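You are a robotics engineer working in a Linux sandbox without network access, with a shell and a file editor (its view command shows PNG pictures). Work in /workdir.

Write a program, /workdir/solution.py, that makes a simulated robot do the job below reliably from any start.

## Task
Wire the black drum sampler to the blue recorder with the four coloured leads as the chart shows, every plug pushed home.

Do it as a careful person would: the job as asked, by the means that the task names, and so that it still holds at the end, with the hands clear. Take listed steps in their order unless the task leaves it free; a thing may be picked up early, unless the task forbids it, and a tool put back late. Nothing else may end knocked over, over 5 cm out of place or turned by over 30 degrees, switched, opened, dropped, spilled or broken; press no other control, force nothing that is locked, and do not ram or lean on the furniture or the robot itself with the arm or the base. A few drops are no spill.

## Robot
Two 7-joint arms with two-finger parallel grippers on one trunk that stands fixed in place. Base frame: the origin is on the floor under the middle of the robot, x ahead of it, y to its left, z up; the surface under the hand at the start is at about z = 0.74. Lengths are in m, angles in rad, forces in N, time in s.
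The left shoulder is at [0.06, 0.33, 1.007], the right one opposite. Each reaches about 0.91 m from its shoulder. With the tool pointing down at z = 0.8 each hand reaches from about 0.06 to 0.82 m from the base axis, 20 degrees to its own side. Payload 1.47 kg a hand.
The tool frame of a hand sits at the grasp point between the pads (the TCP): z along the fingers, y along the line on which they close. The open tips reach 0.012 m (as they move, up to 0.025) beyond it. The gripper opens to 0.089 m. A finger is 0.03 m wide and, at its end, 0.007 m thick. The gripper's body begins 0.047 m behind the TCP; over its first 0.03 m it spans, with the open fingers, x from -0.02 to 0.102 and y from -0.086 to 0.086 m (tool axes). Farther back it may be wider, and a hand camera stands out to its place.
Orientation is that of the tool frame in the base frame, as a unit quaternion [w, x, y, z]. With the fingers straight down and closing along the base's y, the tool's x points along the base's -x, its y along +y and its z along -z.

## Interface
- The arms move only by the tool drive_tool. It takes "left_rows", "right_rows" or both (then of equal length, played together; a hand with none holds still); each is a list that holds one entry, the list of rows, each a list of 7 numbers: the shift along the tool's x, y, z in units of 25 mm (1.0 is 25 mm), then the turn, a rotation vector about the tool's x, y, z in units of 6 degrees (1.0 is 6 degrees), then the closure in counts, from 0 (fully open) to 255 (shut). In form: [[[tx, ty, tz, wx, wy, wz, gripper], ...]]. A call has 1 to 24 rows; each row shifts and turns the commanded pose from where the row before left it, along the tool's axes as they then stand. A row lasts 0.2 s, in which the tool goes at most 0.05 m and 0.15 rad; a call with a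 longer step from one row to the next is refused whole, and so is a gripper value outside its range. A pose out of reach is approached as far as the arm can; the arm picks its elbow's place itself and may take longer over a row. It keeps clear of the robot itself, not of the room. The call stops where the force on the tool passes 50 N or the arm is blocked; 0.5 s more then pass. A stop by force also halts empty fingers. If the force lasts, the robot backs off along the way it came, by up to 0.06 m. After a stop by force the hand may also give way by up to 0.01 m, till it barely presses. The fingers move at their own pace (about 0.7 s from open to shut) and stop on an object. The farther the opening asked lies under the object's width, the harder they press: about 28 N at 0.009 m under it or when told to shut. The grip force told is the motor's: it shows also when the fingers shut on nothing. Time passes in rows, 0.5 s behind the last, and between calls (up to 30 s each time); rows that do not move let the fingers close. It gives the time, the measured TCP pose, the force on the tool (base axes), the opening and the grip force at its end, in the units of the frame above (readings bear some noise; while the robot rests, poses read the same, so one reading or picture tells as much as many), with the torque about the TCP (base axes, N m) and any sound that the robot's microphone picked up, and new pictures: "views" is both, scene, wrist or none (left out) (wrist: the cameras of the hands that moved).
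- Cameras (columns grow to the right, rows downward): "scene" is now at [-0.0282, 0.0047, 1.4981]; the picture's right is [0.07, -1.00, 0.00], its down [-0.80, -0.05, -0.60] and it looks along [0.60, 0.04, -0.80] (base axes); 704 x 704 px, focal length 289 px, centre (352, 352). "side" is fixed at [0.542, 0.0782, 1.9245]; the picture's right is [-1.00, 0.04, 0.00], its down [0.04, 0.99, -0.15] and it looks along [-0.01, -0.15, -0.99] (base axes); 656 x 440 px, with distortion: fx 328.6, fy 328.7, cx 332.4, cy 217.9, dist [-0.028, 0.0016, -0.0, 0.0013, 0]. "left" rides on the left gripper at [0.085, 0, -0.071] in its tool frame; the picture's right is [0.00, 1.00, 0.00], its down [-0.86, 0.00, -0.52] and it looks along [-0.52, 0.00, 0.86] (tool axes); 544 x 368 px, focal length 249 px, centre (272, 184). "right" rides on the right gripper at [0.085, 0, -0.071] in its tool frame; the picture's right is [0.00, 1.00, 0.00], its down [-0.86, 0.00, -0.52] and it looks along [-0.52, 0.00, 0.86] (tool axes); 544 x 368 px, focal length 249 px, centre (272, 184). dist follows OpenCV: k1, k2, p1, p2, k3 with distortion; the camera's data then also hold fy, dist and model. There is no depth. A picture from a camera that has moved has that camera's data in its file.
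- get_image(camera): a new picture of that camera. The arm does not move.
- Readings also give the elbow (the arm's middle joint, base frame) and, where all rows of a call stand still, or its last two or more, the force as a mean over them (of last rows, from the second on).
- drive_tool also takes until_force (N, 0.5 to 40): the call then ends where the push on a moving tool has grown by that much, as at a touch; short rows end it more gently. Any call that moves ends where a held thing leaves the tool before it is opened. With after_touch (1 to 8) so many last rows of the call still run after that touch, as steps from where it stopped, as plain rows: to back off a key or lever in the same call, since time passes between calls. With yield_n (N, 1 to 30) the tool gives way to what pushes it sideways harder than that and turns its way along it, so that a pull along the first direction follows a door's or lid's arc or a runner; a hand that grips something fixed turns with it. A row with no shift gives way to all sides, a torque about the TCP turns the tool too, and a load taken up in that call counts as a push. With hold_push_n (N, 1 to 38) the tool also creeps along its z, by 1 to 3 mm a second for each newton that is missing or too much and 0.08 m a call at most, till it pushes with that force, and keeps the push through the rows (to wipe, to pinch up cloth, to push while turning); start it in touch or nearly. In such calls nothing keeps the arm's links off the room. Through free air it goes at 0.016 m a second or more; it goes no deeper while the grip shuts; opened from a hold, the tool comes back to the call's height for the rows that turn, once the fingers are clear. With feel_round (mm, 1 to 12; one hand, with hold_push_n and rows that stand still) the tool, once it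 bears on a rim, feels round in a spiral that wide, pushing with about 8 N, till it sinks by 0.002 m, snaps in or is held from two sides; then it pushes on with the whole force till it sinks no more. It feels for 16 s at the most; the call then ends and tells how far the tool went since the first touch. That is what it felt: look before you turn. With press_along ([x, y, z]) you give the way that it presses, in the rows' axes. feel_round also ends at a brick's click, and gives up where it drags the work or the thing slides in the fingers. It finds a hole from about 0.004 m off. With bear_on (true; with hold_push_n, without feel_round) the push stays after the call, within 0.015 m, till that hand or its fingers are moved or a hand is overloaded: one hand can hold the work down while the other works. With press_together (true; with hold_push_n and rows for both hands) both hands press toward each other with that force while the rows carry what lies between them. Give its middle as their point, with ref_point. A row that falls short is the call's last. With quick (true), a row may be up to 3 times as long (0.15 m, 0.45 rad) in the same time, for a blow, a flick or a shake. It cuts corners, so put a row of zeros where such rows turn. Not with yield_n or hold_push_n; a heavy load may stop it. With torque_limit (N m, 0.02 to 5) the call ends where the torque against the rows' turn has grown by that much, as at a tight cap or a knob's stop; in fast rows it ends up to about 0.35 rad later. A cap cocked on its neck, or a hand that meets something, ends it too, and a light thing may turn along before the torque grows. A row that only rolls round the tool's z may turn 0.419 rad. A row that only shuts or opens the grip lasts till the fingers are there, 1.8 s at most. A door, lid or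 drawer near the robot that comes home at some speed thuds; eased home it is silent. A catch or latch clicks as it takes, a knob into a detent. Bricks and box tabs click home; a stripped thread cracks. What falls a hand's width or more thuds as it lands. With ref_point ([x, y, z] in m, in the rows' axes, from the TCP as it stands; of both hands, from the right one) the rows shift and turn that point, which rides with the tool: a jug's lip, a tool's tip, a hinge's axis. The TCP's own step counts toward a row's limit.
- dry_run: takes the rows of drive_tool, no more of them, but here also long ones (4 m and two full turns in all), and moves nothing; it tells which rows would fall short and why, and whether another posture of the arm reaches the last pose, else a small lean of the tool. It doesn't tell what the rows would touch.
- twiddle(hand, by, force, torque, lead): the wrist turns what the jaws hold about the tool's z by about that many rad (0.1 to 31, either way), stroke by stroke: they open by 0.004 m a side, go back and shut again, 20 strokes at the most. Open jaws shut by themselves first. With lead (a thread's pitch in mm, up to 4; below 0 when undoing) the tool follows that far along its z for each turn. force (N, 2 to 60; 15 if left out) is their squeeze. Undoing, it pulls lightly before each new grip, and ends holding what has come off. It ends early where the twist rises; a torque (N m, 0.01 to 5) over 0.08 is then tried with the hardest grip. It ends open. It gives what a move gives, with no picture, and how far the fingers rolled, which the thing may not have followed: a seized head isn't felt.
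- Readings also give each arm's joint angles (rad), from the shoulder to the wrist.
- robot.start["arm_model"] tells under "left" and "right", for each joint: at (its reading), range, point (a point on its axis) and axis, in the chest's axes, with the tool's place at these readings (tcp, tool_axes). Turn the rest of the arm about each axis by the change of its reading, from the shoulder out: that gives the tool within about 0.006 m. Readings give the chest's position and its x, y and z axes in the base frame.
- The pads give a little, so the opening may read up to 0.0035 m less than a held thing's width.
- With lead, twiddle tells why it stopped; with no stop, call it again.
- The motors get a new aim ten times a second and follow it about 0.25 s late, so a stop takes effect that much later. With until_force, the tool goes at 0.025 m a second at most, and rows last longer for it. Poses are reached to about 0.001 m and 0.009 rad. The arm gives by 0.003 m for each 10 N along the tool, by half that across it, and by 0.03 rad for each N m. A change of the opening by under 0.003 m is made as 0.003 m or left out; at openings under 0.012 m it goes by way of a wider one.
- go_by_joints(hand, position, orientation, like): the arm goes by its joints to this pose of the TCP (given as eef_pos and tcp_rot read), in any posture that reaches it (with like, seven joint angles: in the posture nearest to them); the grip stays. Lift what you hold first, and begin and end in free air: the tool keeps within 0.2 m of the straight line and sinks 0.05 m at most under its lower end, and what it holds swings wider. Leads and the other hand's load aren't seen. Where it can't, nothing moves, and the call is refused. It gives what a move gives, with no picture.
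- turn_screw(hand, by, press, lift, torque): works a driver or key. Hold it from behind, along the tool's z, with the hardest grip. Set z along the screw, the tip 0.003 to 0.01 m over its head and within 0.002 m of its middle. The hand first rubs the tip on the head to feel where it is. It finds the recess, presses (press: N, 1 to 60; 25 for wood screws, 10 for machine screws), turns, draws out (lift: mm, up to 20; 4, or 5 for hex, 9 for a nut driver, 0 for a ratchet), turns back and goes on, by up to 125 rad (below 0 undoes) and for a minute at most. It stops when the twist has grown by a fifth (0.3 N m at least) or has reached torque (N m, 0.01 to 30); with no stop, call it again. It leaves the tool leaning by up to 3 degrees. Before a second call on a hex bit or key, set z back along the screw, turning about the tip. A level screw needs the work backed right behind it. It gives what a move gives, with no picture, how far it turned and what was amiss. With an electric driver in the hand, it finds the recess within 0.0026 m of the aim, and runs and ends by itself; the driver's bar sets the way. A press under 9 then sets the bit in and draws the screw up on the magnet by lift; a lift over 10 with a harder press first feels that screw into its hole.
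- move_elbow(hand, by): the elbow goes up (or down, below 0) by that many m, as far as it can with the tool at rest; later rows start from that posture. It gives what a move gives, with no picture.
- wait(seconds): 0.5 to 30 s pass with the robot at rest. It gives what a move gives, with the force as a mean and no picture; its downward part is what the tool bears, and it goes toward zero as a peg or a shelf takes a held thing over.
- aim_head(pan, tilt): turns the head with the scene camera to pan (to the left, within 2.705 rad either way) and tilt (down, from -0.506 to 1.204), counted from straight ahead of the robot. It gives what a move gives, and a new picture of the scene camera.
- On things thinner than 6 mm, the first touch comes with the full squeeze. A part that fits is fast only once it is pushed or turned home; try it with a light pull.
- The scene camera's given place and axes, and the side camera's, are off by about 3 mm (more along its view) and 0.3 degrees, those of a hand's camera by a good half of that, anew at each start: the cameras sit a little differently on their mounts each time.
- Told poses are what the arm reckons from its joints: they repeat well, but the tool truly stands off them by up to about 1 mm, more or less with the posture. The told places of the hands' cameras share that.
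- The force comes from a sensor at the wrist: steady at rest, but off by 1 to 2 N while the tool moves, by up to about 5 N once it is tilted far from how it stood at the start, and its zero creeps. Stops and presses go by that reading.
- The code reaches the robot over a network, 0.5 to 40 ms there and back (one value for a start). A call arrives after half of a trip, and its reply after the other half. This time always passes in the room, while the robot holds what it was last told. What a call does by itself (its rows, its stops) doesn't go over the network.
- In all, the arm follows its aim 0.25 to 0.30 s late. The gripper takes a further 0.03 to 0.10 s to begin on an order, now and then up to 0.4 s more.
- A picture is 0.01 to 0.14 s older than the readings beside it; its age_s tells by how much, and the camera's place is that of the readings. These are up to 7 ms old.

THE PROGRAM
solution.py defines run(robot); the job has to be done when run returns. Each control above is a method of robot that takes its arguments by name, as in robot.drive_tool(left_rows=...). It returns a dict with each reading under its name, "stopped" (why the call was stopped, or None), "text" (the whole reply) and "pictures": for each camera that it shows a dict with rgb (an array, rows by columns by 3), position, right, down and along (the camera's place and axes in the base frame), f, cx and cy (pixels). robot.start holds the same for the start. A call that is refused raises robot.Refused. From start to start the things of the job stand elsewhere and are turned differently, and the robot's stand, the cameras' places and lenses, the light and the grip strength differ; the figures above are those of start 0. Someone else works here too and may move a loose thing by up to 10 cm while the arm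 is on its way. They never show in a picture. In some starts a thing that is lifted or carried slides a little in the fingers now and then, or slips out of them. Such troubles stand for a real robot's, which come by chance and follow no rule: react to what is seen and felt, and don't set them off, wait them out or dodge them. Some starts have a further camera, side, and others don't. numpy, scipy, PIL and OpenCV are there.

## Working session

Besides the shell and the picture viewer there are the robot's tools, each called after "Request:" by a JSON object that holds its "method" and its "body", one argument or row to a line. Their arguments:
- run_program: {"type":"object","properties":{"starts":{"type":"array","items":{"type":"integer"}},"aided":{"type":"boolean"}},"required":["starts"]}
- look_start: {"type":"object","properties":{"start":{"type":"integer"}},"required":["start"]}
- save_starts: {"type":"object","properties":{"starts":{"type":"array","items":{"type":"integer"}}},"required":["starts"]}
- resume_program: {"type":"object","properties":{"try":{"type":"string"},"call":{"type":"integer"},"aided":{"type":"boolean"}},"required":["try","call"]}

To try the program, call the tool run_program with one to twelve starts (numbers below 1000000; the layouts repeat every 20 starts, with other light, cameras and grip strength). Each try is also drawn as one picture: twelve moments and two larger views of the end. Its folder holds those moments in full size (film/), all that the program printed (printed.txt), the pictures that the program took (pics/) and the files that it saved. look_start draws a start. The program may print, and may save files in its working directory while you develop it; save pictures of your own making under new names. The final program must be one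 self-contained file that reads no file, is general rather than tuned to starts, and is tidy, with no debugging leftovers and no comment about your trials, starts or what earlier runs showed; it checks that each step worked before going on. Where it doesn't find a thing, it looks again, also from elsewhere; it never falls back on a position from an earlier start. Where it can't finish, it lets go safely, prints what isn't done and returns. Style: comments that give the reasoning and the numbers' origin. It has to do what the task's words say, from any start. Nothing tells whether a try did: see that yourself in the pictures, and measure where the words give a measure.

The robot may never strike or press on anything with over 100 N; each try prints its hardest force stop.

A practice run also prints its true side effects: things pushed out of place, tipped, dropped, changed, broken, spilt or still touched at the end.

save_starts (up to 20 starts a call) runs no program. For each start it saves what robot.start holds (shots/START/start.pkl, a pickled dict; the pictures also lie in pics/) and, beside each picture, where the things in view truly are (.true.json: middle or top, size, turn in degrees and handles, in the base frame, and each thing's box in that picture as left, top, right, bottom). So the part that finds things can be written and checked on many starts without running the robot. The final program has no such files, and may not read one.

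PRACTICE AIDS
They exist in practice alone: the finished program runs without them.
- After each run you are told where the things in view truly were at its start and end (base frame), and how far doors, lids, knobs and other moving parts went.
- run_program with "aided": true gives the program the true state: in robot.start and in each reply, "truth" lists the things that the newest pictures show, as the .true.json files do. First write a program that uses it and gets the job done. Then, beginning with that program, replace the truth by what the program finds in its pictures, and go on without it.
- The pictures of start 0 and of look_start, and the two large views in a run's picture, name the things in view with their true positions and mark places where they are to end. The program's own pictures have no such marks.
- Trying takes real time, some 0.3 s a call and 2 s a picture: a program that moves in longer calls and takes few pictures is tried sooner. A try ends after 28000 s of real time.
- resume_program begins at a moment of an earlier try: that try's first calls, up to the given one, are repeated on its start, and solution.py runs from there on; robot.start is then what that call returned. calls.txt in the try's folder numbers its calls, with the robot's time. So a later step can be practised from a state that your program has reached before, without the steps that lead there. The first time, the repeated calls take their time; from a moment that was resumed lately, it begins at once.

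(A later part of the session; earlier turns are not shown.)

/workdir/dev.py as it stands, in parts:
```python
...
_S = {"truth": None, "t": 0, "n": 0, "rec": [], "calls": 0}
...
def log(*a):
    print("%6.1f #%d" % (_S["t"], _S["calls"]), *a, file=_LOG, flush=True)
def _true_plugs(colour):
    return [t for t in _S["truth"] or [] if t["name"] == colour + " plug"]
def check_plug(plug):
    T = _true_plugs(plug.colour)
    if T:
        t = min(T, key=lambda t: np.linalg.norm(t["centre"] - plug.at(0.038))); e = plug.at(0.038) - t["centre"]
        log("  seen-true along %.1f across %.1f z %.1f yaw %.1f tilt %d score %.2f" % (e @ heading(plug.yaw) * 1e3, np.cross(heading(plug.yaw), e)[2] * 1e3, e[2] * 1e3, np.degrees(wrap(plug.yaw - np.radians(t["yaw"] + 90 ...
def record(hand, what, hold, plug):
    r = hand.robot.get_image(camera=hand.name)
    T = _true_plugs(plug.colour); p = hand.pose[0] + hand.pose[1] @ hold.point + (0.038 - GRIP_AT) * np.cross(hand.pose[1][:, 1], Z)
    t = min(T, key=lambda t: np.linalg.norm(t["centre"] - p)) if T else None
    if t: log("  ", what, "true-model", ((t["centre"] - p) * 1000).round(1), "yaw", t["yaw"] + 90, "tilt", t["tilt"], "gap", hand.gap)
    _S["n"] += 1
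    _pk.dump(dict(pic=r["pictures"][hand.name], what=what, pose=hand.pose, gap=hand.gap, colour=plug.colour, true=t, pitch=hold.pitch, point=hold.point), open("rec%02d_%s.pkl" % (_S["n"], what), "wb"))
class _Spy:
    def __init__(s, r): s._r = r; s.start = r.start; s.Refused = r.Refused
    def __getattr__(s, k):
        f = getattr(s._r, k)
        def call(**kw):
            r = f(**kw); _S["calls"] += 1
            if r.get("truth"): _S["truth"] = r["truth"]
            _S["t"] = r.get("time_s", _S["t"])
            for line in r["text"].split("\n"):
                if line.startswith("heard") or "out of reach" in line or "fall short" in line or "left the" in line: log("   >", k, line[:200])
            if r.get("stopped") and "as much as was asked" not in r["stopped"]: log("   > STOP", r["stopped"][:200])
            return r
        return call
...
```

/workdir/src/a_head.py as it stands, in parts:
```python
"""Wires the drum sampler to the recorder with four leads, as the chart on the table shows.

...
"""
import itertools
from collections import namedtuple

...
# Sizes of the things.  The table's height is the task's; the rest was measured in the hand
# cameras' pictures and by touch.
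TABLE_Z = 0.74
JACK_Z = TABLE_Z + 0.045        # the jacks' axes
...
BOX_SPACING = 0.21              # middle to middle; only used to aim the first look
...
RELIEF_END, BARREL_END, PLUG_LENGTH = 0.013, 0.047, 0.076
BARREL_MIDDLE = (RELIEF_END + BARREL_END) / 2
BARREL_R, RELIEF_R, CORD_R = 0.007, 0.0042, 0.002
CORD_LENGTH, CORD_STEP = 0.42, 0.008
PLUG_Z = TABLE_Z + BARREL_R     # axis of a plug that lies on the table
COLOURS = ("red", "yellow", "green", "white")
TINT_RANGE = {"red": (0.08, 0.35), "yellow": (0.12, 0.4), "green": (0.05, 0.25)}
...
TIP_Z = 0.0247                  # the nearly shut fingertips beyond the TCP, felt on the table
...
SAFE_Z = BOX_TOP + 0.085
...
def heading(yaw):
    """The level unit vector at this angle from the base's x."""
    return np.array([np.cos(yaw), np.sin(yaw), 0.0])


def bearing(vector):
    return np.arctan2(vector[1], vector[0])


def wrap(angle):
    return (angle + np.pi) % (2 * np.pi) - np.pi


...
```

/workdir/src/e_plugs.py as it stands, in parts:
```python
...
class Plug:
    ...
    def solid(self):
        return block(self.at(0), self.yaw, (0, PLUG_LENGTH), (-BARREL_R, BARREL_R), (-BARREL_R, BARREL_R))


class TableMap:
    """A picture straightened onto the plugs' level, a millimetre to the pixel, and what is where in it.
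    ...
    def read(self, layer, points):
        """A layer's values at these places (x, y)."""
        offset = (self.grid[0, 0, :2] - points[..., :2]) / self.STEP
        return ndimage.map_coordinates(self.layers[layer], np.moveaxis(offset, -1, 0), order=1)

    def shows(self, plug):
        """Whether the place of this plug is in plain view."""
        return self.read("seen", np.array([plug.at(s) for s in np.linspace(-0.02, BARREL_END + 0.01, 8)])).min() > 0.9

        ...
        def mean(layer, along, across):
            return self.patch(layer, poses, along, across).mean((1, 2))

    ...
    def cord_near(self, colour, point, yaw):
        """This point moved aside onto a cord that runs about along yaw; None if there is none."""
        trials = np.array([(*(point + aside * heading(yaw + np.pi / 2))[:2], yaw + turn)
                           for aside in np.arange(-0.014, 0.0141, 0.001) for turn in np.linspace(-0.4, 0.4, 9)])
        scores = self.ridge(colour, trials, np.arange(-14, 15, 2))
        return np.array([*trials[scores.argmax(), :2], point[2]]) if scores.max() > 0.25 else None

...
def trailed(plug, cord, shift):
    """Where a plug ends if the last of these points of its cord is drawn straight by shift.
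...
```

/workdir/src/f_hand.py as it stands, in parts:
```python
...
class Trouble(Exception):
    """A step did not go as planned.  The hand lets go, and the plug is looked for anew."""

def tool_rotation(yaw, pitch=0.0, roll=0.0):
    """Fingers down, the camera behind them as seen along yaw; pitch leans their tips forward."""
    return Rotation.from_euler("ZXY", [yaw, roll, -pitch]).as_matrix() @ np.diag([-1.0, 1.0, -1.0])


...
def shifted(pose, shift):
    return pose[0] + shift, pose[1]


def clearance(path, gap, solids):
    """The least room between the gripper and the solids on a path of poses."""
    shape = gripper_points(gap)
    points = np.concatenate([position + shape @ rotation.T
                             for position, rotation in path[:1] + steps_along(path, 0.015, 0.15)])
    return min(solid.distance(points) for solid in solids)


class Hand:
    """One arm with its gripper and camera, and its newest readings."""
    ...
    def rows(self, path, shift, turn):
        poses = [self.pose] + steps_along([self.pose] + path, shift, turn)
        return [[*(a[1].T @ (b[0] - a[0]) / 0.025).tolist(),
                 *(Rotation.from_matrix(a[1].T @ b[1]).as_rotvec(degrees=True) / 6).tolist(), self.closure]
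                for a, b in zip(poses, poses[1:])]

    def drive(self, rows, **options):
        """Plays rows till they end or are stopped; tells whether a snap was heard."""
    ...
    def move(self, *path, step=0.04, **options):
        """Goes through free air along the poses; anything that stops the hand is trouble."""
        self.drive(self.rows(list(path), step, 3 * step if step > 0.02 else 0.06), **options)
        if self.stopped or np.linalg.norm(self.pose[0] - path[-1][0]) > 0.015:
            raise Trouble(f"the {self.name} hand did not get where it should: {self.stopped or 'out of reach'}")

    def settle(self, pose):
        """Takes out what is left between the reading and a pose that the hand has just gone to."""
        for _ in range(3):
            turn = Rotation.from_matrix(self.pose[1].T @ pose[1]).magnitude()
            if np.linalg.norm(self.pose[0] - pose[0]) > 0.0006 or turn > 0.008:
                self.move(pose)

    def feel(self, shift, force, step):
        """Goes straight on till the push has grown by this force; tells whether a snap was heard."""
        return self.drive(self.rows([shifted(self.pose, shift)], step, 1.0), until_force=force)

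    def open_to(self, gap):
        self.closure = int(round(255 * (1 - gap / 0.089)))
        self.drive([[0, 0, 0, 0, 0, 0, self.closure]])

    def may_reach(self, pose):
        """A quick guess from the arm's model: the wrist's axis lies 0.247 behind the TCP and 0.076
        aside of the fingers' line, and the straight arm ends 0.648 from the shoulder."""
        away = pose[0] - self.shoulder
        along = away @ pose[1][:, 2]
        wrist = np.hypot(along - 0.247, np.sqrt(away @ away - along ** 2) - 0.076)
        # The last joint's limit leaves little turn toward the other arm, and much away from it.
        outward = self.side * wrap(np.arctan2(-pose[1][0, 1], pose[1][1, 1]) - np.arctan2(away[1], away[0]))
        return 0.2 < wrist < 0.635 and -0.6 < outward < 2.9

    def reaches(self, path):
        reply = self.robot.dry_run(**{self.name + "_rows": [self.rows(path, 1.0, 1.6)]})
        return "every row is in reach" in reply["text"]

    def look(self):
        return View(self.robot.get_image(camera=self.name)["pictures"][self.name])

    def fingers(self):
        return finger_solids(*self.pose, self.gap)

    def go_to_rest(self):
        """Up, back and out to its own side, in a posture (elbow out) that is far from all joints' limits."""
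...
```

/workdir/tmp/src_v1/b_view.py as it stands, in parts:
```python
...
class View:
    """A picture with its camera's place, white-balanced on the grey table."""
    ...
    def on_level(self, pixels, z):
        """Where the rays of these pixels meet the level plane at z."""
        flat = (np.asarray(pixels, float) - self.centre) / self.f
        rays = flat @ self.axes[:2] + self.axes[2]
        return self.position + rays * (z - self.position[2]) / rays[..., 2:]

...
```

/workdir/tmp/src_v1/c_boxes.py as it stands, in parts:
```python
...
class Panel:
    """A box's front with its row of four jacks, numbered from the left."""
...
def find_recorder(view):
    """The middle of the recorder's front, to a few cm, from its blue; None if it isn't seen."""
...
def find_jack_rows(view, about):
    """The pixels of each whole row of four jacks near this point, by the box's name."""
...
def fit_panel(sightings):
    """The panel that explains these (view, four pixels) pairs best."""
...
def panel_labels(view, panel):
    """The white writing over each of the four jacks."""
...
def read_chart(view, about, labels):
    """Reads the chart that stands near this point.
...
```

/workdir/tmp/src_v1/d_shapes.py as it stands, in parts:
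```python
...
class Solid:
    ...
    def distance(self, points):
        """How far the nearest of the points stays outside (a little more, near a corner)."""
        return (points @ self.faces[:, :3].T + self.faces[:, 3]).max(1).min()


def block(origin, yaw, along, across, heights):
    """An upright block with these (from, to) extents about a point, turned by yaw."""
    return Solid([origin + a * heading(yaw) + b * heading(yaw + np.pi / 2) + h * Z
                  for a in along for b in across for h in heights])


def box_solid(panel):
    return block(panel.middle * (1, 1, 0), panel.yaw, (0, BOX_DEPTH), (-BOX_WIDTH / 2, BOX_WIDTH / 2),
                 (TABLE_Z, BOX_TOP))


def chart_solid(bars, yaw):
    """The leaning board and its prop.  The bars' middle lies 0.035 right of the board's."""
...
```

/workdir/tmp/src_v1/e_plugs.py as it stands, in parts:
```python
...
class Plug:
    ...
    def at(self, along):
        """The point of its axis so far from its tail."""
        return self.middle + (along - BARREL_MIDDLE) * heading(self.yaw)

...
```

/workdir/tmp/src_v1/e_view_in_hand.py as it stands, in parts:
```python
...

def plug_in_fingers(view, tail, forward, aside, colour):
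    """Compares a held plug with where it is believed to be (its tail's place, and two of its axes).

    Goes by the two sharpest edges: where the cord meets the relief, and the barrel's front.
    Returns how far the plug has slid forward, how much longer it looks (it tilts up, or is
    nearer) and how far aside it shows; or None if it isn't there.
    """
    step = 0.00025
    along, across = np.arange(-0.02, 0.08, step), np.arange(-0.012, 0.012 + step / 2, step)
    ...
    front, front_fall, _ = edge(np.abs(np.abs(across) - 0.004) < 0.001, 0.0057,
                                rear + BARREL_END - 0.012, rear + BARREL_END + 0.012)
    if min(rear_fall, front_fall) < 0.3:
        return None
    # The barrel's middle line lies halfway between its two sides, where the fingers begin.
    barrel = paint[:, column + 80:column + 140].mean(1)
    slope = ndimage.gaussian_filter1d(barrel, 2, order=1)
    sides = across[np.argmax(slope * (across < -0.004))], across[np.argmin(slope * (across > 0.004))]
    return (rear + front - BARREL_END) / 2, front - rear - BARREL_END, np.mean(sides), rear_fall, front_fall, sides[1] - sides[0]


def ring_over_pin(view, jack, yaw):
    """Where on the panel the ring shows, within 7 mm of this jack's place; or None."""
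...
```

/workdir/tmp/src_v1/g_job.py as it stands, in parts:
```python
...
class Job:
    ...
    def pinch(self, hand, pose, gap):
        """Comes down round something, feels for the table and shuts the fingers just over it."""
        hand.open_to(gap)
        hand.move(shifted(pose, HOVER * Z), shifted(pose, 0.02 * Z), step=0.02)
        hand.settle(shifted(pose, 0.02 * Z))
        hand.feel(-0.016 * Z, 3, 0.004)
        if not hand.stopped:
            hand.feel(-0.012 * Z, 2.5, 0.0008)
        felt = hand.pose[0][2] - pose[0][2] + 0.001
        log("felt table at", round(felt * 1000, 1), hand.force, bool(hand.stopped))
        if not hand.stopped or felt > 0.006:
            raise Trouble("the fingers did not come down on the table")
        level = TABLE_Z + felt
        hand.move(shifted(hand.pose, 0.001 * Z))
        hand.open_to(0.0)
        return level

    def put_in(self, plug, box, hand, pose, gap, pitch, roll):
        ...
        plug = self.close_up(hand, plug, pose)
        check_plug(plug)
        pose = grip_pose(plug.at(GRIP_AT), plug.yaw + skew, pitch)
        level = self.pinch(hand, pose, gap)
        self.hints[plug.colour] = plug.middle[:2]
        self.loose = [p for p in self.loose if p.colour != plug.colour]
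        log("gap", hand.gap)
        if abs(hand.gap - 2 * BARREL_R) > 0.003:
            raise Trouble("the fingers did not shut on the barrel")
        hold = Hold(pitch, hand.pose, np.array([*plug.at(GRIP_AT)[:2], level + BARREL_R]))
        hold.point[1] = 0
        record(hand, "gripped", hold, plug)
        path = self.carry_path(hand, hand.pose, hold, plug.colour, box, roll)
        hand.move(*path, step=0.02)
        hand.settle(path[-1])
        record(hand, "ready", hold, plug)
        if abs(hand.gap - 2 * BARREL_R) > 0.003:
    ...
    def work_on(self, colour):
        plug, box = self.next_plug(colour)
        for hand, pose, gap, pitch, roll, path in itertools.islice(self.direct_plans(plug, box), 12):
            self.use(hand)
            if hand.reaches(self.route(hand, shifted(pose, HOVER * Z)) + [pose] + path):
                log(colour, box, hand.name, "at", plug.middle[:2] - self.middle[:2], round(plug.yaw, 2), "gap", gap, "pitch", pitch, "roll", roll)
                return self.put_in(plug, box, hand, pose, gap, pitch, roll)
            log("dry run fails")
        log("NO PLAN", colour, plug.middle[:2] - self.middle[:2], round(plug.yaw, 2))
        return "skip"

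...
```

View /workdir/tmp/m.png

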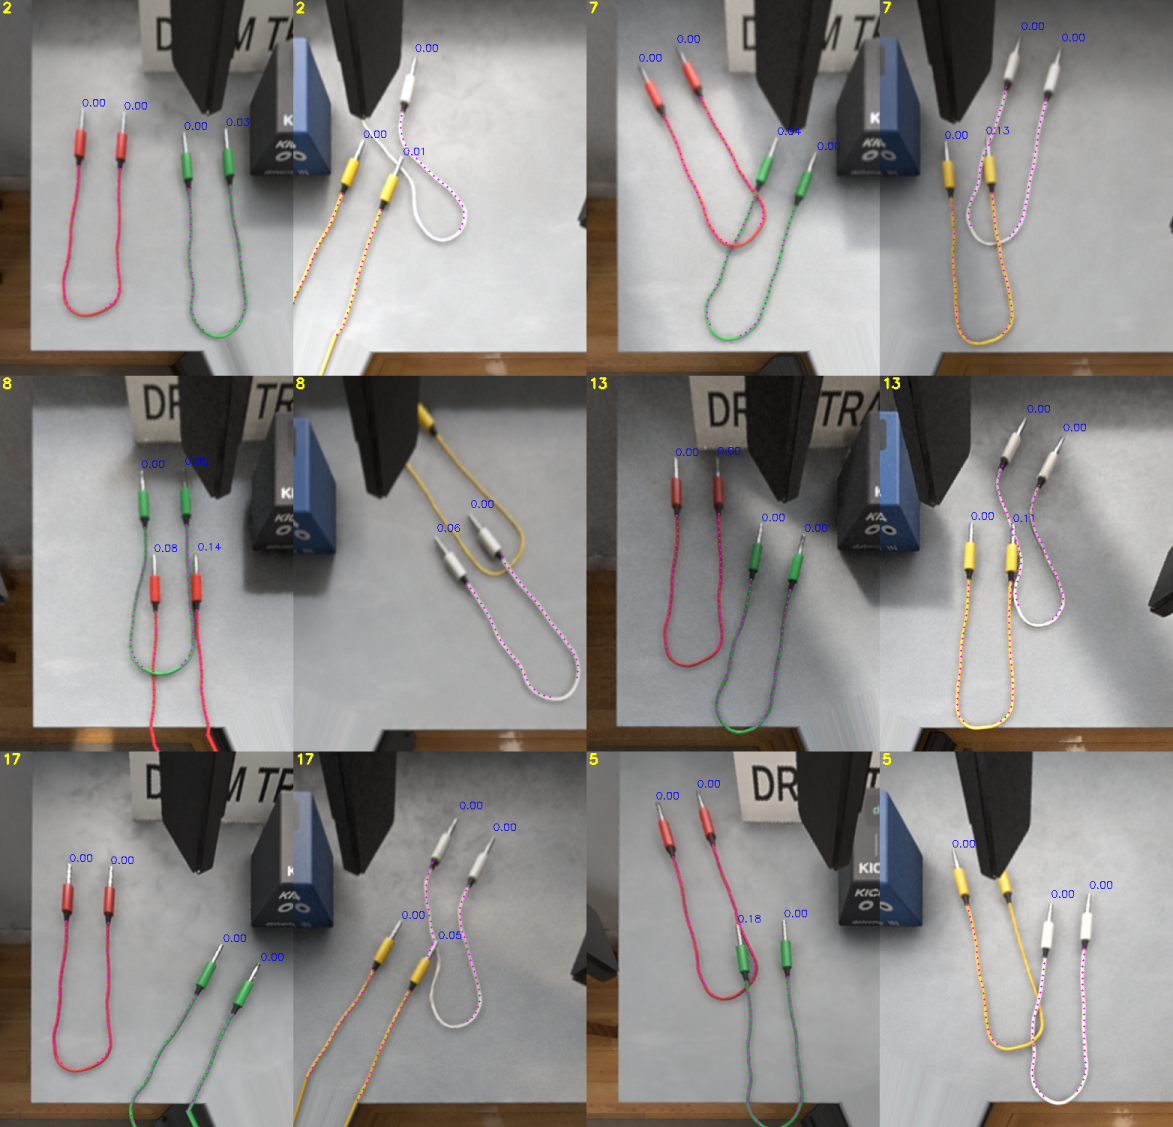

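```bash
cd /workdir && rm src/g_job.py && cat > src/g_plan.py <<'E'
# ---------------------------------------------------------------------------------------------
# What is known of the table, and the plans that follow from it

GRIP_AT = 0.024          # from the tail; leaves 0.008 between the fingers and the panel at home
CARRY_Z = JACK_Z + 0.032  # a carried plug and the fingertips pass 0.018 over the plugs that are in
LANE = 0.11              # plugs cross this far before the panels, their pins behind those that are in
READY = 0.010            # between pin and panel when the plug is measured
HOVER = 0.085            # over a grip, for the last look: the fingertips are level with the boxes' tops
LOOK_GAP = 0.034
CLEAR = 0.045            # a cord across the fingers' strips covers 0.11 of them; bare table up to 0.04

Insertion = namedtuple("Insertion", "grip path plug box roll")
Pull = namedtuple("Pull", "grip path plug point yaw shift")


class Grip:
    """How a hand takes a barrel or a cord from the table: turned by skew from its line, and pitched."""

    def __init__(self, hand, radius, skew, pitch):
        self.hand, self.radius, self.skew, self.pitch = hand, radius, skew, pitch
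        # 6 mm or more to spare on each side, and room for the slant along the finger's 0.03.
        self.gap = max(2 * radius + 0.012, 0.02) + 0.03 * abs(np.tan(skew))

    def pose(self, point, yaw):
        """The fingertips round this point, their lowest corner on the table."""
        rotation = tool_rotation(yaw + self.skew, self.pitch)
        tips = np.array([*point[:2], TABLE_Z + 0.014 * np.sin(self.pitch)])
        return tips - TIP_Z * rotation[:, 2], rotation

    def clutter(self, plug, point, yaw):
        """How much of other leads lies under and between the fingers."""
        return plug.table.clutter(plug.colour, point, yaw + self.skew, self.radius + 0.001, self.gap / 2 + 0.008)


class Hold:
    """How a plug sits in the fingers: the tool's pitch against it, and its grip point in the tool's frame."""

    def __init__(self, pitch, pose, point):
        self.pitch = pitch
        self.point = pose[1].T @ (point - pose[0]) * (1, 0, 1)

    def tool(self, point, yaw, roll):
        """The tool's pose that puts the plug's grip point there, the plug level along yaw."""
        rotation = tool_rotation(yaw, self.pitch, roll)
        return point - rotation @ self.point, rotation

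    def plug(self, pose):
        """The plug's tail and its axis with the tool in this pose."""
        forward = pose[1] @ (-np.cos(self.pitch), 0, np.sin(self.pitch))
        return pose[0] + pose[1] @ self.point - GRIP_AT * forward, forward


class Bench:
    """The boxes, the chart's wiring and the plugs, as last seen."""

    def __init__(self, hands):
        self.hands = hands
        self.middle = None    # between the two panels
        self.panels = {}      # by hand and box: each hand goes by what its own camera saw
        self.wiring = None
        self.solids = []      # boxes and chart
        self.loose = []       # plugs on the table
        self.home = set()     # (colour, box) of the plugs that are in

    def jack(self, hand, colour, box):
        """Where this lead's jack is on a box, and the box's yaw."""
        panel = self.panels[hand][box]
        return np.array([*panel.jack(self.wiring[colour][box])[:2], JACK_Z]), panel.yaw

    def open_boxes(self, colour):
        return [box for box in BOXES if (colour, box) not in self.home]

    def plugged(self):
        return [block(*self.jack(self.hands[0], colour, box), (-BARREL_END - 0.005, 0), (-0.008, 0.008), (-0.008, 0.008))
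                for colour, box in self.home]

    def other_plugs(self, plug):
        return [p.solid() for p in self.loose if p is not plug] + self.plugged()

    def known(self, colour):
        """The clearest loose plugs of a lead, as many as it should have."""
        return sorted((p for p in self.loose if p.colour == colour), key=lambda p: -p.score)[:len(self.open_boxes(colour))]

    def update(self, hand):
        """Takes a picture and brings the loose plugs up to date with it; returns its map."""
        view = hand.look()
        table = TableMap(view, view.on_level(view.centre, PLUG_Z), 0.64, 0.64,
                         self.solids + self.plugged() + hand.fingers())
        seen = [plug for colour in COLOURS if self.open_boxes(colour) for plug in table.plugs(colour)]
        self.loose = seen + [plug for plug in self.loose if self.open_boxes(plug.colour) and not table.shows(plug)
                             and all(np.linalg.norm(plug.middle - new.middle) > 0.02 for new in seen)]
        return table

    def route(self, start, end):
        """From one pose to another, over the boxes and in front of the chart."""
        over = [shifted(p, max(SAFE_Z - p[0][2], 0) * Z) for p in (start, end)]
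        if clearance(over, LOOK_GAP, self.solids) < 0.02:
            over[1:1] = [shifted(p, min(self.middle[0] - 0.05 - p[0][0], 0) * X) for p in over]
        return over + [end]

    def fits(self, grip, path, others, room):
        """Whether the hand can go there with so much room to the boxes and the chart, and miss the other plugs."""
        return (all(grip.hand.may_reach(pose) for pose in path)
                and clearance(path, grip.gap, self.solids) > room and clearance(path[:1], grip.gap, others) > 0)

    def nearer_first(self, point):
        return sorted(self.hands, key=lambda hand: -hand.side * (point[1] - self.middle[1]))

    def carry_path(self, hand, start, hold, colour, box, roll):
        """From a grip on the table to just before the jack: up, back, across in front of the boxes, down."""
        jack, yaw = self.jack(hand, colour, box)
        ready = jack - (PLUG_LENGTH - GRIP_AT + READY) * heading(yaw)
        lifted = shifted(start, (CARRY_Z - PLUG_Z) * Z)
        back = shifted(lifted, min(self.middle[0] - LANE - lifted[0][0], 0) * X)
        over = hold.tool(np.array([self.middle[0] - LANE, ready[1], CARRY_Z]), yaw, roll)
        return [lifted, back, over, hold.tool(ready + 0.015 * Z, yaw, roll), hold.tool(ready, yaw, roll)]

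    def insertions(self, plug, box, others, clutter, room=0.006):
        """The ways in which one hand may take a plug by its barrel and push it home, the plainest first."""
        point = plug.at(GRIP_AT)
        ways = sorted(itertools.product((0, 0.2, -0.2, 0.4, -0.4), (0, 0.14, 0.28)), key=lambda w: abs(w[0]) + w[1])
        for hand, (skew, pitch) in itertools.product(self.nearer_first(point), ways):
            grip = Grip(hand, BARREL_R, skew, pitch)
            pose = grip.pose(point, plug.yaw)
            if not self.fits(grip, [pose, shifted(pose, HOVER * Z)], others, room) or grip.clutter(plug, point, plug.yaw) > clutter:
                continue
            # Leaning toward its own shoulder, a hand reaches farther across.
            for roll in (0.0, -0.25 * hand.side, -0.5 * hand.side):
                path = self.carry_path(hand, pose, Hold(pitch, pose, point), plug.colour, box, roll)
                pushed = shifted(path[-1], (READY + PIN_LENGTH + 0.01) * X)
                if hand.may_reach(pushed) and self.fits(grip, path, [], 0.004):
                    yield Insertion(grip, [pose, *path, pushed], plug, box, roll)
                    break

    def on_table(self, point):
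        """The table ends 0.25 before the panels and 0.47 left of their middle; 0.04 is kept from its edges."""
        return point[0] > self.middle[0] - 0.21 and abs(point[1] - self.middle[1]) < 0.43

    def pulls(self, plug, box, others, clutter):
        """The ways to draw a plug by its cord to where it can be taken; short pulls close to the plug first."""
        cord = plug.table.cord(plug)
        anchors = [self.jack(self.hands[0], colour, b)[0] - BARREL_END * X for colour, b in self.home if colour == plug.colour]

        @functools.lru_cache(maxsize=None)
        def grips(index, yaw):
            ways = itertools.product((0, 0.35, -0.35, 0.7, -0.7), (0, np.pi), (0, 0.14), self.nearer_first(cord[index]))
            found = [Grip(hand, CORD_R, skew + flip, pitch) for skew, flip, pitch, hand in ways]
            return [grip for grip in found if grip.clutter(plug, cord[index], yaw) <= clutter
                    and self.fits(grip, [grip.pose(cord[index], yaw)], others, 0.008)][:8]

        options = itertools.product(range(4, len(cord) - 2, 2), (0.04, 0.07, 0.1, 0.14, 0.18), np.arange(-4, 5) * 0.4)
        for index, length, turn in sorted(options, key=lambda o: 0.3 * CORD_STEP * o[0] + o[1] + 0.03 * abs(o[2])):
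            point, yaw = cord[index], bearing(cord[index - 2] - cord[index + 2])
            shift = -length * heading(yaw + turn)
            # With the lead's other plug in, the cord up to the fingers has to stay slack.
            slack = CORD_LENGTH - CORD_STEP * index - 0.05
            taut = any(np.linalg.norm(point + shift - a) > max(slack, np.linalg.norm(point - a)) for a in anchors)
            if taut or not self.on_table(point + shift) or not grips(index, yaw):
                continue
            drawn = trailed(plug, cord[:index + 1], shift)
            # The cord is stiffer than that guess, so the plug's new place needs room to spare.
            if (not self.on_table(drawn.at(0)) or not self.on_table(drawn.at(BARREL_END))
                    or not any(self.insertions(drawn, box, others, clutter, 0.025))):
                continue
            for grip in grips(index, yaw):
                pose = grip.pose(point, yaw)
                path = [pose, shifted(pose, shift), shifted(pose, shift + HOVER * Z)]
                if self.fits(grip, path, [], 0.006) and clearance(path, grip.gap, self.plugged()) > 0:
                    yield Pull(grip, path, plug, point, yaw, shift)
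                    break


E
cat > src/h_job.py <<'E'
# ---------------------------------------------------------------------------------------------
# The job

SNAG = 8             # ends a carry; the force reads up to 2 N off in motion, and more as the tool leans
MOST_PUSH = 42       # plugs of this kind take 9 to 25 N; the robot itself stops at 50 N
MOST_SETBACKS = 9    # for one lead


class Job:
    def __init__(self, robot):
        self.robot = robot
        self.hands = [Hand(robot, "left"), Hand(robot, "right")]
        self.bench = Bench(self.hands)
        self.setbacks = dict.fromkeys(COLOURS, 0)
        self.last_seen = {}      # by colour: where to begin looking for a plug
        self.pulls = 0           # since a plug was last gripped
        self.awkward = None      # a plug that could not be gripped where it lies

    # -- moving about

    def use(self, hand):
        """Only one hand is over the table at a time."""
        for other in self.hands:
            if other is not hand:
                other.go_to_rest()

    def travel(self, hand, pose):
        self.use(hand)
        hand.move(*self.bench.route(hand.pose, pose))

    def visit(self, hand, pose):
        """Goes to a pose to look from; False if the hand can't."""
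        self.use(hand)
        if not hand.reaches(self.bench.route(hand.pose, pose)):
            hand.go_to_rest()
            if not hand.reaches(self.bench.route(hand.pose, pose)):
                return False
        self.travel(hand, pose)
        return True

    # -- the boxes and the chart

    def locate_boxes(self):
        for pan, tilt in ((0.0, 0.85), (-0.4, 0.85), (0.4, 0.85), (0.0, 0.6), (0.0, 1.1)):
            recorder = find_recorder(View(self.robot.aim_head(pan=pan, tilt=tilt)["pictures"]["scene"]))
            if recorder is not None:
                return recorder + BOX_SPACING / 2 * Y
        raise Trouble("the recorder was not found")

    def measure_panels(self, hand):
        """Fits both panels to two or more of this hand's pictures; returns the writing on them."""
        bench = self.bench
        sightings = {box: [] for box in BOXES}
        places = (0.09, 0.07, 0.115), (0.09, -0.07, 0.115), (0.12, 0.11, 0.13), (0.12, -0.11, 0.13), (0.07, 0.0, 0.10)
        for back, aside, up in places:
            if all(sightings.values()) and len({view for seen in sightings.values() for view, _ in seen}) >= 2:
                break
            if self.visit(hand, (bench.middle + (-back, hand.side * aside, up), tool_rotation(0, 0.35))):
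                view = hand.look()
                for box, pixels in find_jack_rows(view, bench.middle).items():
                    sightings[box].append((view, pixels))
        if not all(sightings.values()):
            raise Trouble("the jacks were not found")
        panels = bench.panels[hand] = {box: fit_panel(seen) for box, seen in sightings.items()}
        bench.middle = np.mean([panel.middle for panel in panels.values()], axis=0)
        return {box: panel_labels(min((view for view, _ in sightings[box]),
                                      key=lambda view: abs(view.position[1] - panel.middle[1])), panel)
                for box, panel in panels.items()}

    def survey(self):
        bench = self.bench
        for hand in self.hands:
            hand.go_to_rest()
        bench.middle = self.locate_boxes()
        writings = [self.measure_panels(hand) for hand in self.hands[::-1]]
        # The chart stands behind the sampler; the hand looks over the box's top.
        places = (0.10, 0.0, 0.295, 0.75), (0.07, -0.05, 0.25, 0.85), (0.14, 0.05, 0.25, 0.9), (0.14, -0.1, 0.3, 0.75)
        for hand, (back, aside, up, pitch) in itertools.product(self.hands, places):
            sampler = bench.panels[hand]["sampler"]
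            if not self.visit(hand, (sampler.middle + (-back, aside, up), tool_rotation(0, pitch))):
                continue
            view = hand.look()
            for labels in writings[::-1]:
                chart = read_chart(view, sampler.middle + (0.215, 0, 0.12), labels)
                if chart:
                    bench.wiring, bars = chart
                    bench.solids = [*map(box_solid, bench.panels[hand].values()), chart_solid(bars, sampler.yaw)]
                    return
        raise Trouble("the chart could not be read")

    # -- finding plugs

    def search(self, hand, spot, height=0.98, turn=0.0):
        """Looks down on this spot, given from the boxes' middle."""
        spot = np.array([*(self.bench.middle[:2] + spot), height])
        yaw = hand.side * (max(hand.side * bearing(spot - hand.shoulder), 0) + turn)
        for pitch, back in ((-0.15, 0.0), (0.15, 0.13)):
            pose = spot - back * heading(yaw), tool_rotation(yaw, pitch)
            if hand.may_reach(pose) and clearance([pose], LOOK_GAP, self.bench.solids) > 0.03 and self.visit(hand, pose):
                hand.open_to(LOOK_GAP)
                self.bench.update(hand)
                return

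    def find(self, colour):
        """The loose plugs of a lead.  Looks round for them, the second time from lower down and askew."""
        bench = self.bench
        spots = [(hand, np.array([x, hand.side * y])) for hand in self.hands
                 for x, y in ((-0.14, 0.17), (-0.10, 0.36), (0.05, 0.33), (-0.16, 0.0))]
        spots.sort(key=lambda s: np.linalg.norm(bench.middle[:2] + s[1] - self.last_seen.get(colour, bench.middle)[:2]))
        for (height, turn), (hand, spot) in itertools.product(((0.98, 0.0), (0.92, 0.7)), spots):
            if len(bench.known(colour)) == len(bench.open_boxes(colour)):
                break
            self.search(hand, spot, height, turn)
        if not bench.known(colour):
            raise Trouble("no plug was found")
        return bench.known(colour)

    def look_closely(self, plan):
        """Goes over a planned grip and looks: things get moved, and cords drag each other along."""
        hand = plan.grip.hand
        self.travel(hand, shifted(plan.path[0], HOVER * Z))
        hand.open_to(LOOK_GAP)
        return self.bench.update(hand)

    # -- gripping

    def pinch(self, grip, pose, lift):
        """Comes down round something, feels for the table and shuts the fingers this far over it.

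        Returns the table's height as the arm reckons it.
        """
        hand = grip.hand
        hand.open_to(grip.gap)
        hand.move(shifted(pose, HOVER * Z), shifted(pose, 0.021 * Z), step=0.02)
        hand.settle(shifted(pose, 0.021 * Z))
        hand.feel(-0.016 * Z, 3, 0.004)
        if not hand.stopped:
            hand.feel(-0.012 * Z, 2.5, 0.0008)
        felt = hand.pose[0][2] - pose[0][2]
        log("  felt table at", round(felt * 1000, 1), bool(hand.stopped))
        # The arm's reckoning is good to 1 mm; a cord under a finger makes 4 mm.
        if not hand.stopped or felt > 0.0025:
            raise Trouble("the fingers did not come down on the bare table")
        hand.move(shifted(hand.pose, lift * Z))
        hand.open_to(0.0)
        return TABLE_Z + felt

    def let_go(self, hand):
        """Opens no more than it must, and rises."""
        if hand.gap < 0.02:
            hand.open_to(0.024)
        hand.drive(hand.rows([shifted(hand.pose, max(SAFE_Z - hand.pose[0][2], 0) * Z)], 0.02, 1))

    def put_back(self, hand, trail):
        """Lays a held plug down where it was taken from, going back the way it came."""
        for pose in trail[::-1]:
            if hand.gap > 0.0015:
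                hand.drive(hand.rows([pose], 0.02, 0.12), until_force=SNAG)
                if hand.stopped:
                    break
        if hand.gap > 0.0015:
            hand.feel((trail[0][0][2] - 0.002 - hand.pose[0][2]) * Z, 3, 0.004)

    # -- drawing a plug into the open

    def draw_out(self, plan):
        hand, colour = plan.grip.hand, plan.plug.colour
        point = self.look_closely(plan).cord_near(colour, plan.point, plan.yaw)
        self.bench.loose = [p for p in self.bench.loose if np.linalg.norm(p.middle - plan.plug.middle) > 0.02]
        self.last_seen[colour] = plan.plug.middle
        pose = None if point is None else plan.grip.pose(point, plan.yaw)
        if pose is None or not self.bench.fits(plan.grip, [pose], [], 0.002):
            raise Trouble("the cord no longer lies where it was seen")
        self.pinch(plan.grip, pose, 0.0003)
        log("  cord gap", hand.gap)
        # 6 mm up, the fingertips pass over other cords.
        hand.move(shifted(hand.pose, 0.006 * Z))
        hand.feel(plan.shift, SNAG, 0.02)
        log("  pulled", bool(hand.stopped), hand.gap)
        self.last_seen[colour] = plan.plug.middle + plan.shift
        self.let_go(hand)
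        self.search(hand, (self.last_seen[colour] - self.bench.middle)[:2] - (0.03, 0), 0.93)

    # -- putting a plug in

    def aim(self, hand, hold, colour, jack, yaw):
        """Checks in a picture how the plug sits in the fingers, and sets its pin before the ring."""
        view, (tail, forward), aside = hand.look(), hold.plug(hand.pose), hand.pose[1][:, 1]
        seen = measure_plug(view, tail, forward, aside, colour)
        ring = ring_over_pin(view, jack, yaw)
        record(hand, "ready", hold, colour, view)
        log("  aim", None if seen is None else (np.array(seen) * 1000).round(1), None if ring is None else ((ring - jack) * 1000).round(1))
        if seen is None:
            raise Trouble("the plug doesn't show in the fingers")
        slide, stretch, offset = seen
        # The camera's own error makes up to 4 mm of either.
        if abs(slide) > 0.008 or abs(stretch) > 0.0055:
            raise Trouble("the plug has slid in the fingers")
        if ring is not None:
            # Plug and ring lie in one picture, so the camera's error drops out of their distance.
            error = (ring - tail - PLUG_LENGTH * forward) @ aside - offset
            log("  correction", round(error * 1000, 1))
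            hand.settle(shifted(hand.pose, np.clip(error, -0.004, 0.004) * aside))

    def press(self, hand, way, done, unloaded):
        """Pushes in short steps till the plug snaps home, or done(push) says to stop.

        The arm bends under the push and would wedge the pin, so each step also gives way to the
        load across the jack, at about the arm's own 3 N a millimetre.
        """
        for _ in range(25):
            load = hand.force - unloaded
            push = -load @ way
            log("      push %.1f" % push, (load + push * way).round(1), (hand.pose[0] * 1000).round(1))
            if push > MOST_PUSH or done(push):
                break
            if hand.drive(hand.rows([shifted(hand.pose, 0.003 * way + (load + push * way) / 3000)], 0.002, 1)):
                return True
        return False

    def bottom_out(self, hand, way):
        """After the snap, on till the barrel bears on the panel; the hand then gives way by itself."""
        for _ in range(3):
            hand.feel(0.004 * way, 6, 0.0015)
            if hand.stopped:
                break

    def push_in(self, hand, hold, jack, yaw):
        """Pushes the held plug into its jack; tells whether it snapped home."""
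        way, ready, unloaded = heading(yaw), hand.pose, hand.force

        def depth():
            tail, forward = hold.plug(hand.pose)
            return (tail + PLUG_LENGTH * forward - jack) @ way

        def done(push):
            # The depth is good to 4 mm, and the first 17 mm of a jack take under 8 N.  At 6 mm past
            # home the fingers have slid along the barrel and are about to meet the panel.
            return (push > 12 and depth() < 0.007) or depth() > PIN_LENGTH + 0.006

        snapped = hand.feel((READY + 0.012) * way, 5, 0.002) or self.press(hand, way, done, unloaded)
        if not snapped and depth() < 0.007:
            log("  FEEL ROUND", round(depth() * 1000, 1))
            snapped = hand.drive([[0, 0, 0, 0, 0, 0, hand.closure]] * 4, hold_push_n=12, feel_round=4,
                                 press_along=(hand.pose[1].T @ way).tolist())
            snapped = snapped or self.press(hand, way, done, unloaded)
        log("  pushed", snapped, round(depth() * 1000, 1))
        if snapped:
            self.bottom_out(hand, way)
        elif depth() < 0.014:
            hand.move(ready, step=0.005)
            raise Trouble("the pin did not find the jack")
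        else:
            hand.move(shifted(hand.pose, -0.004 * way), step=0.002)
        return snapped

    def withdraw(self, hand):
        """Leaves a plug in its jack: opens less than the jacks' pitch allows, and backs away."""
        hand.open_to(0.024)
        hand.move(shifted(hand.pose, -0.035 * hand.pose[1][:, 2]), step=0.02)

    def put_in(self, plan):
        bench, grip, hand, colour = self.bench, plan.grip, plan.grip.hand, plan.plug.colour
        table = self.look_closely(plan)
        near = [p for p in bench.loose if p.table is table and p.colour == colour
                and np.linalg.norm(p.middle - plan.plug.middle) < 0.02 and abs(wrap(p.yaw - plan.plug.yaw)) < 0.25]
        self.last_seen[colour] = plan.plug.middle
        if not near:
            bench.loose = [p for p in bench.loose if p is not plan.plug]
            raise Moved
        plug, point = near[0], near[0].at(GRIP_AT)
        check_plug(plug)
        pose = grip.pose(point, plug.yaw)
        if not bench.fits(grip, [pose], bench.other_plugs(plug), 0.002):
            raise Moved
        log("  clutter", round(grip.clutter(plug, point, plug.yaw), 3))
        if grip.clutter(plug, point, plug.yaw) > CLEAR + 0.02 > grip.clutter(plan.plug, plan.plug.at(GRIP_AT), plan.plug.yaw) + 0.02:
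            raise Moved
        self.pulls, self.awkward = 0, plug
        level = self.pinch(grip, pose, 0.001)
        bench.loose.remove(plug)
        log("  gap", hand.gap)
        # The pads give less than 1 mm on the barrel; a cord beside it adds 4 mm.
        if abs(hand.gap - 2 * BARREL_R) > 0.002:
            raise Trouble("the fingers did not shut on the barrel")
        self.awkward = None
        hold = Hold(grip.pitch, hand.pose, np.array([*point[:2], level + BARREL_R]))
        jack, yaw = bench.jack(hand, colour, plan.box)
        trail = [hand.pose]
        try:
            for pose in bench.carry_path(hand, hand.pose, hold, colour, plan.box, plan.roll):
                hand.move(pose, until_force=SNAG)
                trail.append(pose)
                if abs(hand.gap - 2 * BARREL_R) > 0.002:
                    raise Trouble("the plug has slipped")
            hand.settle(trail[-1])
            self.aim(hand, hold, colour, jack, yaw)
            snapped = self.push_in(hand, hold, jack, yaw)
        except Trouble:
            if hand.gap < 0.0015:
                self.last_seen[colour] = hand.pose[0]
            self.put_back(hand, trail)
            raise
        bench.home.add((colour, plan.box))
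        self.withdraw(hand)
        log("  stands out", self.stands_out(hand, hand.look(), colour, plan.box), snapped)
        record(hand, "home", hold, colour, None)

    def stands_out(self, hand, view, colour, box):
        """How far a plug stands out of its jack in this picture; None if it isn't there."""
        jack, yaw = self.bench.jack(hand, colour, box)
        seen = measure_plug(view, jack - BARREL_END * heading(yaw), heading(yaw), heading(yaw + np.pi / 2), colour)
        return None if seen is None else -seen[0]

    # -- the order of things

    def next_plug(self, colour):
        """The plug to handle next, and its box.

        The outer plug goes first, to the nearer box.  That leaves the other one where it lies,
        and opens the cord's loop without a twist.
        """
        plugs, boxes = self.find(colour), self.bench.open_boxes(colour)
        if len(boxes) == 1:
            return plugs[0], boxes[0]
        side = np.sign(np.mean([p.middle[1] for p in plugs]) - self.bench.middle[1])
        return max(plugs, key=lambda p: side * p.middle[1]), "sampler" if side > 0 else "recorder"

    def work_on(self, colour):
        """One step with a lead: puts a plug in, or draws it to where that can be done."""
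        bench = self.bench
        plug, box = self.next_plug(colour)
        others = bench.other_plugs(plug)
        ways = [(bench.insertions, CLEAR), (bench.pulls, CLEAR), (bench.insertions, 1), (bench.pulls, 1)]
        if self.awkward and np.linalg.norm(self.awkward.middle - plug.middle) < 0.02:
            ways.append(ways.pop(0))
            ways[1:3] = ways[2], ways[1]
        if self.pulls >= 2:
            ways.sort(key=lambda way: way[0] == bench.pulls)
        for plans, clutter in ways:
            for plan in itertools.islice(plans(plug, box, others, clutter), 10):
                hand = plan.grip.hand
                if not hand.reaches(bench.route(hand.pose, shifted(plan.path[0], HOVER * Z)) + plan.path):
                    log("  dry run fails")
                    continue
                log(colour, box, type(plan).__name__, clutter, hand.name, "at", plug.middle[:2] - bench.middle[:2], round(plug.yaw, 2),
                    "skew", round(plan.grip.skew, 2), "pitch", plan.grip.pitch, plan[3:])
                if isinstance(plan, Insertion):
                    self.put_in(plan)
                    return hand.go_to_rest()
                self.pulls += 1
                return self.draw_out(plan)
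        bench.loose.remove(plug)
        raise Trouble("no way was found to take the plug")

    def next_lead(self):
        """A half-done lead first; then those with nothing across their plugs, from the inside out."""
        bench = self.bench

        def rank(colour):
            plugs = bench.known(colour)
            crowded = any(Grip(None, BARREL_R, 0, 0).clutter(p, p.at(GRIP_AT), p.yaw) > CLEAR for p in plugs)
            return (self.setbacks[colour] // 3, len(bench.open_boxes(colour)), crowded,
                    min([abs(p.middle[1] - bench.middle[1]) for p in plugs], default=1))

        return min((c for c in COLOURS if bench.open_boxes(c) and self.setbacks[c] < MOST_SETBACKS), key=rank, default=None)

    def wire(self):
        for hand in self.hands:
            for x in (-0.10, 0.05):
                self.search(hand, (x, hand.side * 0.33))
        while colour := self.next_lead():
            try:
                self.work_on(colour)
            except Moved:
                log("  moved")
                self.setbacks[colour] += 0.3
            except Trouble as trouble:
                print(f"{colour} lead: {trouble}")
                log("TROUBLE", colour, trouble)
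                self.setbacks[colour] += 1
                for hand in self.hands:
                    if not hand.resting:
                        self.let_go(hand)
                        hand.go_to_rest()

    def run(self):
        try:
            self.survey()
            self.wire()
        except Trouble as trouble:
            print(trouble)
        for hand in self.hands:
            hand.go_to_rest()
        for colour in COLOURS:
            for box in self.bench.open_boxes(colour):
                print(f"Not done: the {colour} lead is not in the {box}.")


def run(robot):
    Job(robot).run()
E
python3 - <<'E'
f='/workdir/src/a_head.py'; s=open(f).read()
s=s.replace("import itertools\n","import functools\nimport itertools\n")
s=s.replace("BARREL_MIDDLE =","PIN_LENGTH = PLUG_LENGTH - BARREL_END\nBARREL_MIDDLE =")
s=s.replace('COLOURS = (','BOXES = ("sampler", "recorder")\nCOLOURS = (')
open(f,'w').write(s)
f='/workdir/src/f_hand.py'; s=open(f).read()
s=s.replace('''def tool_rotation(''','''class Moved(Exception):
    """From close by, things don't lie as the plan took them to."""


def tool_rotation(''')
s=s.replace("    return min(solid.distance(points) for solid in solids)","    return min((solid.distance(points) for solid in solids), default=np.inf)")
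s=s.replace('''        self.closure = int(round(255 * (1 - gap / 0.089)))
        self.drive([[0, 0, 0, 0, 0, 0, self.closure]])''','''        closure = int(round(255 * (1 - gap / 0.089)))
        if closure != self.closure:
            self.closure = closure
            self.drive([[0, 0, 0, 0, 0, 0, closure]])''')
s=s.replace("np.arctan2(away[1], away[0])","bearing(away)")
open(f,'w').write(s)
f='/workdir/src/e_view_in_hand.py'; s=open(f).read()
s=s.replace("def plug_in_fingers(","def measure_plug(")
s=s.replace(", np.mean(sides), rear_fall, front_fall, sides[1] - sides[0]",", np.mean(sides)")
open(f,'w').write(s)
f='/workdir/dev.py'; s=open(f).read()
a=s.index('def record'); b=s.index('class _Spy')
s=s[:a]+'''def record(hand, what, hold, colour, view):
    tail, fw = hold.plug(hand.pose); p = tail + 0.038 * fw
    T = _true_plugs(colour)
    t = min(T, key=lambda t: np.linalg.norm(t["centre"] - p)) if T else None
    if t: log("  ", what, "true", t["centre"], "true-model", ((t["centre"] - p) * 1000).round(1), "yaw", t["yaw"] + 90, "tilt", t["tilt"], "gap", hand.gap)
    _S["n"] += 1
    _pk.dump(dict(pic=_S["pic"][hand.name], what=what, pose=hand.pose, gap=hand.gap, colour=colour, true=t, pitch=hold.pitch, point=hold.point), open("rec%02d_%s.pkl" % (_S["n"], what), "wb"))
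'''+s[b:]
s=s.replace('''            _S["t"] = r.get''','''            if r.get("pictures"): _S["pic"] = r["pictures"]
            _S["t"] = r.get''')
open(f,'w').write(s)
E
./build.sh; cat > t_plan.py <<'E'
import pickle, glob, sys, time
exec(''.join(open(f).read() for f in sorted(glob.glob('src/[a-g]_*.py'))))
np.set_printoptions(precision=2,suppress=True)
L=pickle.load(open('sv/layouts.pkl','rb'))
class R: start=pickle.load(open('shots/0/start.pkl','rb'))
R.start['stopped']=None
for s in range(20):
    d=pickle.load(open(f'sv/{s}.pkl','rb')); pan={k:Panel(*v) for k,v in L[s]['panels'].items()}
    H=[Hand(R,'left'),Hand(R,'right')]; B=Bench(H); B.panels={h:pan for h in H}; B.middle=(pan['sampler'].middle+pan['recorder'].middle)/2
    B.solids=[box_solid(p) for p in pan.values()]+[chart_solid(L[s]['chart']+[-0.02,-0.035,0.023],0)]
    B.wiring={c:dict(sampler=a,recorder=b) for c,(a,b) in zip(COLOURS,[(0,2),(1,0),(2,3),(3,1)])}
    for k in ('left_far','left_near','right_far','right_near'):
        h=H[k[0]=='r']; h.pose=d[k]['pose']; h.look=lambda:View(d[k]['pic']); B.update(h)
    out=[]; t0=time.time()
    for c in COLOURS:
        ps=B.known(c); side=np.sign(ps[0].middle[1]-B.middle[1]); ps.sort(key=lambda p:-side*p.middle[1])
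        for p,box in zip(ps,BOXES[::int(side)]):
            o=B.other_plugs(p); i=next(B.insertions(p,box,o,CLEAR),None)
            if i: out.append('%s%s'%(c[0],'' if (i.grip.skew,i.grip.pitch,i.roll)==(0,0,0) else '(%g,%g,%g)'%(i.grip.skew,i.grip.pitch,i.roll))); continue
            q=next(B.pulls(p,box,o,CLEAR),None)
            out.append('%s[%s %s]'%(c[0].upper(),'c' if any(B.insertions(p,box,o,1)) else '', q and 'd%.0f %s sk%.1f'%(np.linalg.norm(q.point-p.at(0))*100,(q.shift[:2]*100).round().astype(int),q.grip.skew)))
    print(s,'%.1fs'%(time.time()-t0),' '.join(out))
E
python3 t_plan.py
```

```text
0 4.1s r r Y[c d11 [-12  -7] sk0.3] Y[ None] g G[ d3 [-6 -3] sk-0.3] w w
1 1.8s r r(0,0,-0.25) y Y[ d8 [-13   5] sk0.3] g G[ d3 [-7 -2] sk0.0] w(0,0.14,0) w(0,0.14,0)
2 2.2s r r y Y[ d3 [-4  2] sk0.0] g G[ d3 [-4  1] sk0.0] w W[ d9 [-4 -9] sk-0.3]
3 0.3s r(0.2,0,0) R[c d3 [-4  2] sk3.1] y Y[ d3 [-4  2] sk0.0] g g(0,0,-0.25) w w
4 3.7s r r y Y[ None] g g(0,0.14,0) w w
5 0.6s r r y y(0.4,0.28,0) G[c d3 [-3  3] sk0.3] g w w
6 1.1s r r y y(0.4,0.14,0) g G[ d3 [-7 -2] sk-0.3] w(-0.4,0,0) w(-0.4,0,0)
7 0.1s r r(0,0,-0.5) Y[c d3 [-4  0] sk0.0] y(0,0.28,0) g(-0.2,0,0) g(0,0,-0.5) w w
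8 1.2s R[c d3 [-4  0] sk0.0] R[c d10 [-3  6] sk0.7] y y g g w(-0.2,0,0) W[c d3 [-3 -2] sk3.1]
9 0.1s r r y y(0,0,0.25) g g w w
10 0.3s r(0.4,0,0) r(0.2,0,-0.25) y(0,0,0.25) y(0,0.28,0.5) g g(0,0,-0.25) W[ d8 [-5 -5] sk-0.3] W[ d5 [-3 -2] sk0.0]
11 0.1s r r(0,0.14,0) y y g g w w
12 0.7s r(0.2,0.14,0) r(0,0,-0.25) y(0.2,0.28,0) Y[ None] g g(0,0,-0.5) w(0,0.14,0) w(0,0.14,0.25)
13 0.6s r r Y[c d6 [-3 -3] sk0.0] y(0.2,0,0) g g(0,0,-0.25) w w
14 0.1s r(0.2,0,0) r y y(0.2,0.14,0) g g(0,0.14,0) w w
15 0.1s r r y y g g(-0.4,0.28,0) w w
16 0.6s r r y y(0.2,0.28,0) g G[ d3 [-7  0] sk0.0] w w
17 0.1s r r(0,0,-0.25) y y g g(0,0,-0.25) w w
18 0.1s r(0,0.14,0) r(0,0.28,0) y y(0,0,0.25) G[c d3 [-4  1] sk0.0] g(0,0,-0.5) w(-0.4,0.28,0) w(-0.2,0.14,0)
19 0.1s r(0.2,0,0) r y y(0.2,0,0) g g w w
```

```bash
cd /workdir && sed -e 's/for s in range(20)/for s in (0,4,12)/' -e "s/            q=next(B.pulls/            print(c,(p.middle-B.middle),p.yaw,len(p.table.cord(p)),(p.table.cord(p)[-1]-B.middle))\n            q=next(B.pulls/" t_plan.py > tmp/tp.py && python3 tmp/tp.py; python3 t_cord.py 0 4 12 1;python3 -c "
import cv2; i=cv2.imread('tmp/m.png'); cv2.imwrite('tmp/m.png',cv2.resize(i,None,fx=.75,fy=.75,interpolation=cv2.INTER_AREA))"
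```

```text
yellow [ 0.13 -0.29 -0.04] -0.5978365758638056 25 [-0.07 -0.23 -0.04]
yellow [ 0.16 -0.25 -0.04] -0.6141278194813502 24 [-0.04 -0.19 -0.04]
green [ 0.03  0.23 -0.04] 0.32558765092721087 25 [-0.18  0.17 -0.04]
0 3.9s r r Y[c d11 [-12  -7] sk0.3] Y[ None] g G[ d3 [-6 -3] sk-0.3] w w
yellow [ 0.17 -0.21 -0.04] 0.06585340123340266 25 [-0.05 -0.22 -0.04]
4 3.0s r r y Y[ None] g g(0,0.14,0) w w
yellow [ 0.15 -0.22 -0.04] -0.4044643832579915 22 [-0.04 -0.18 -0.04]
12 0.8s r(0.2,0.14,0) r(0,0,-0.25) y(0.2,0.28,0) Y[ None] g g(0,0,-0.5) w(0,0.14,0) w(0,0.14,0.25)
```

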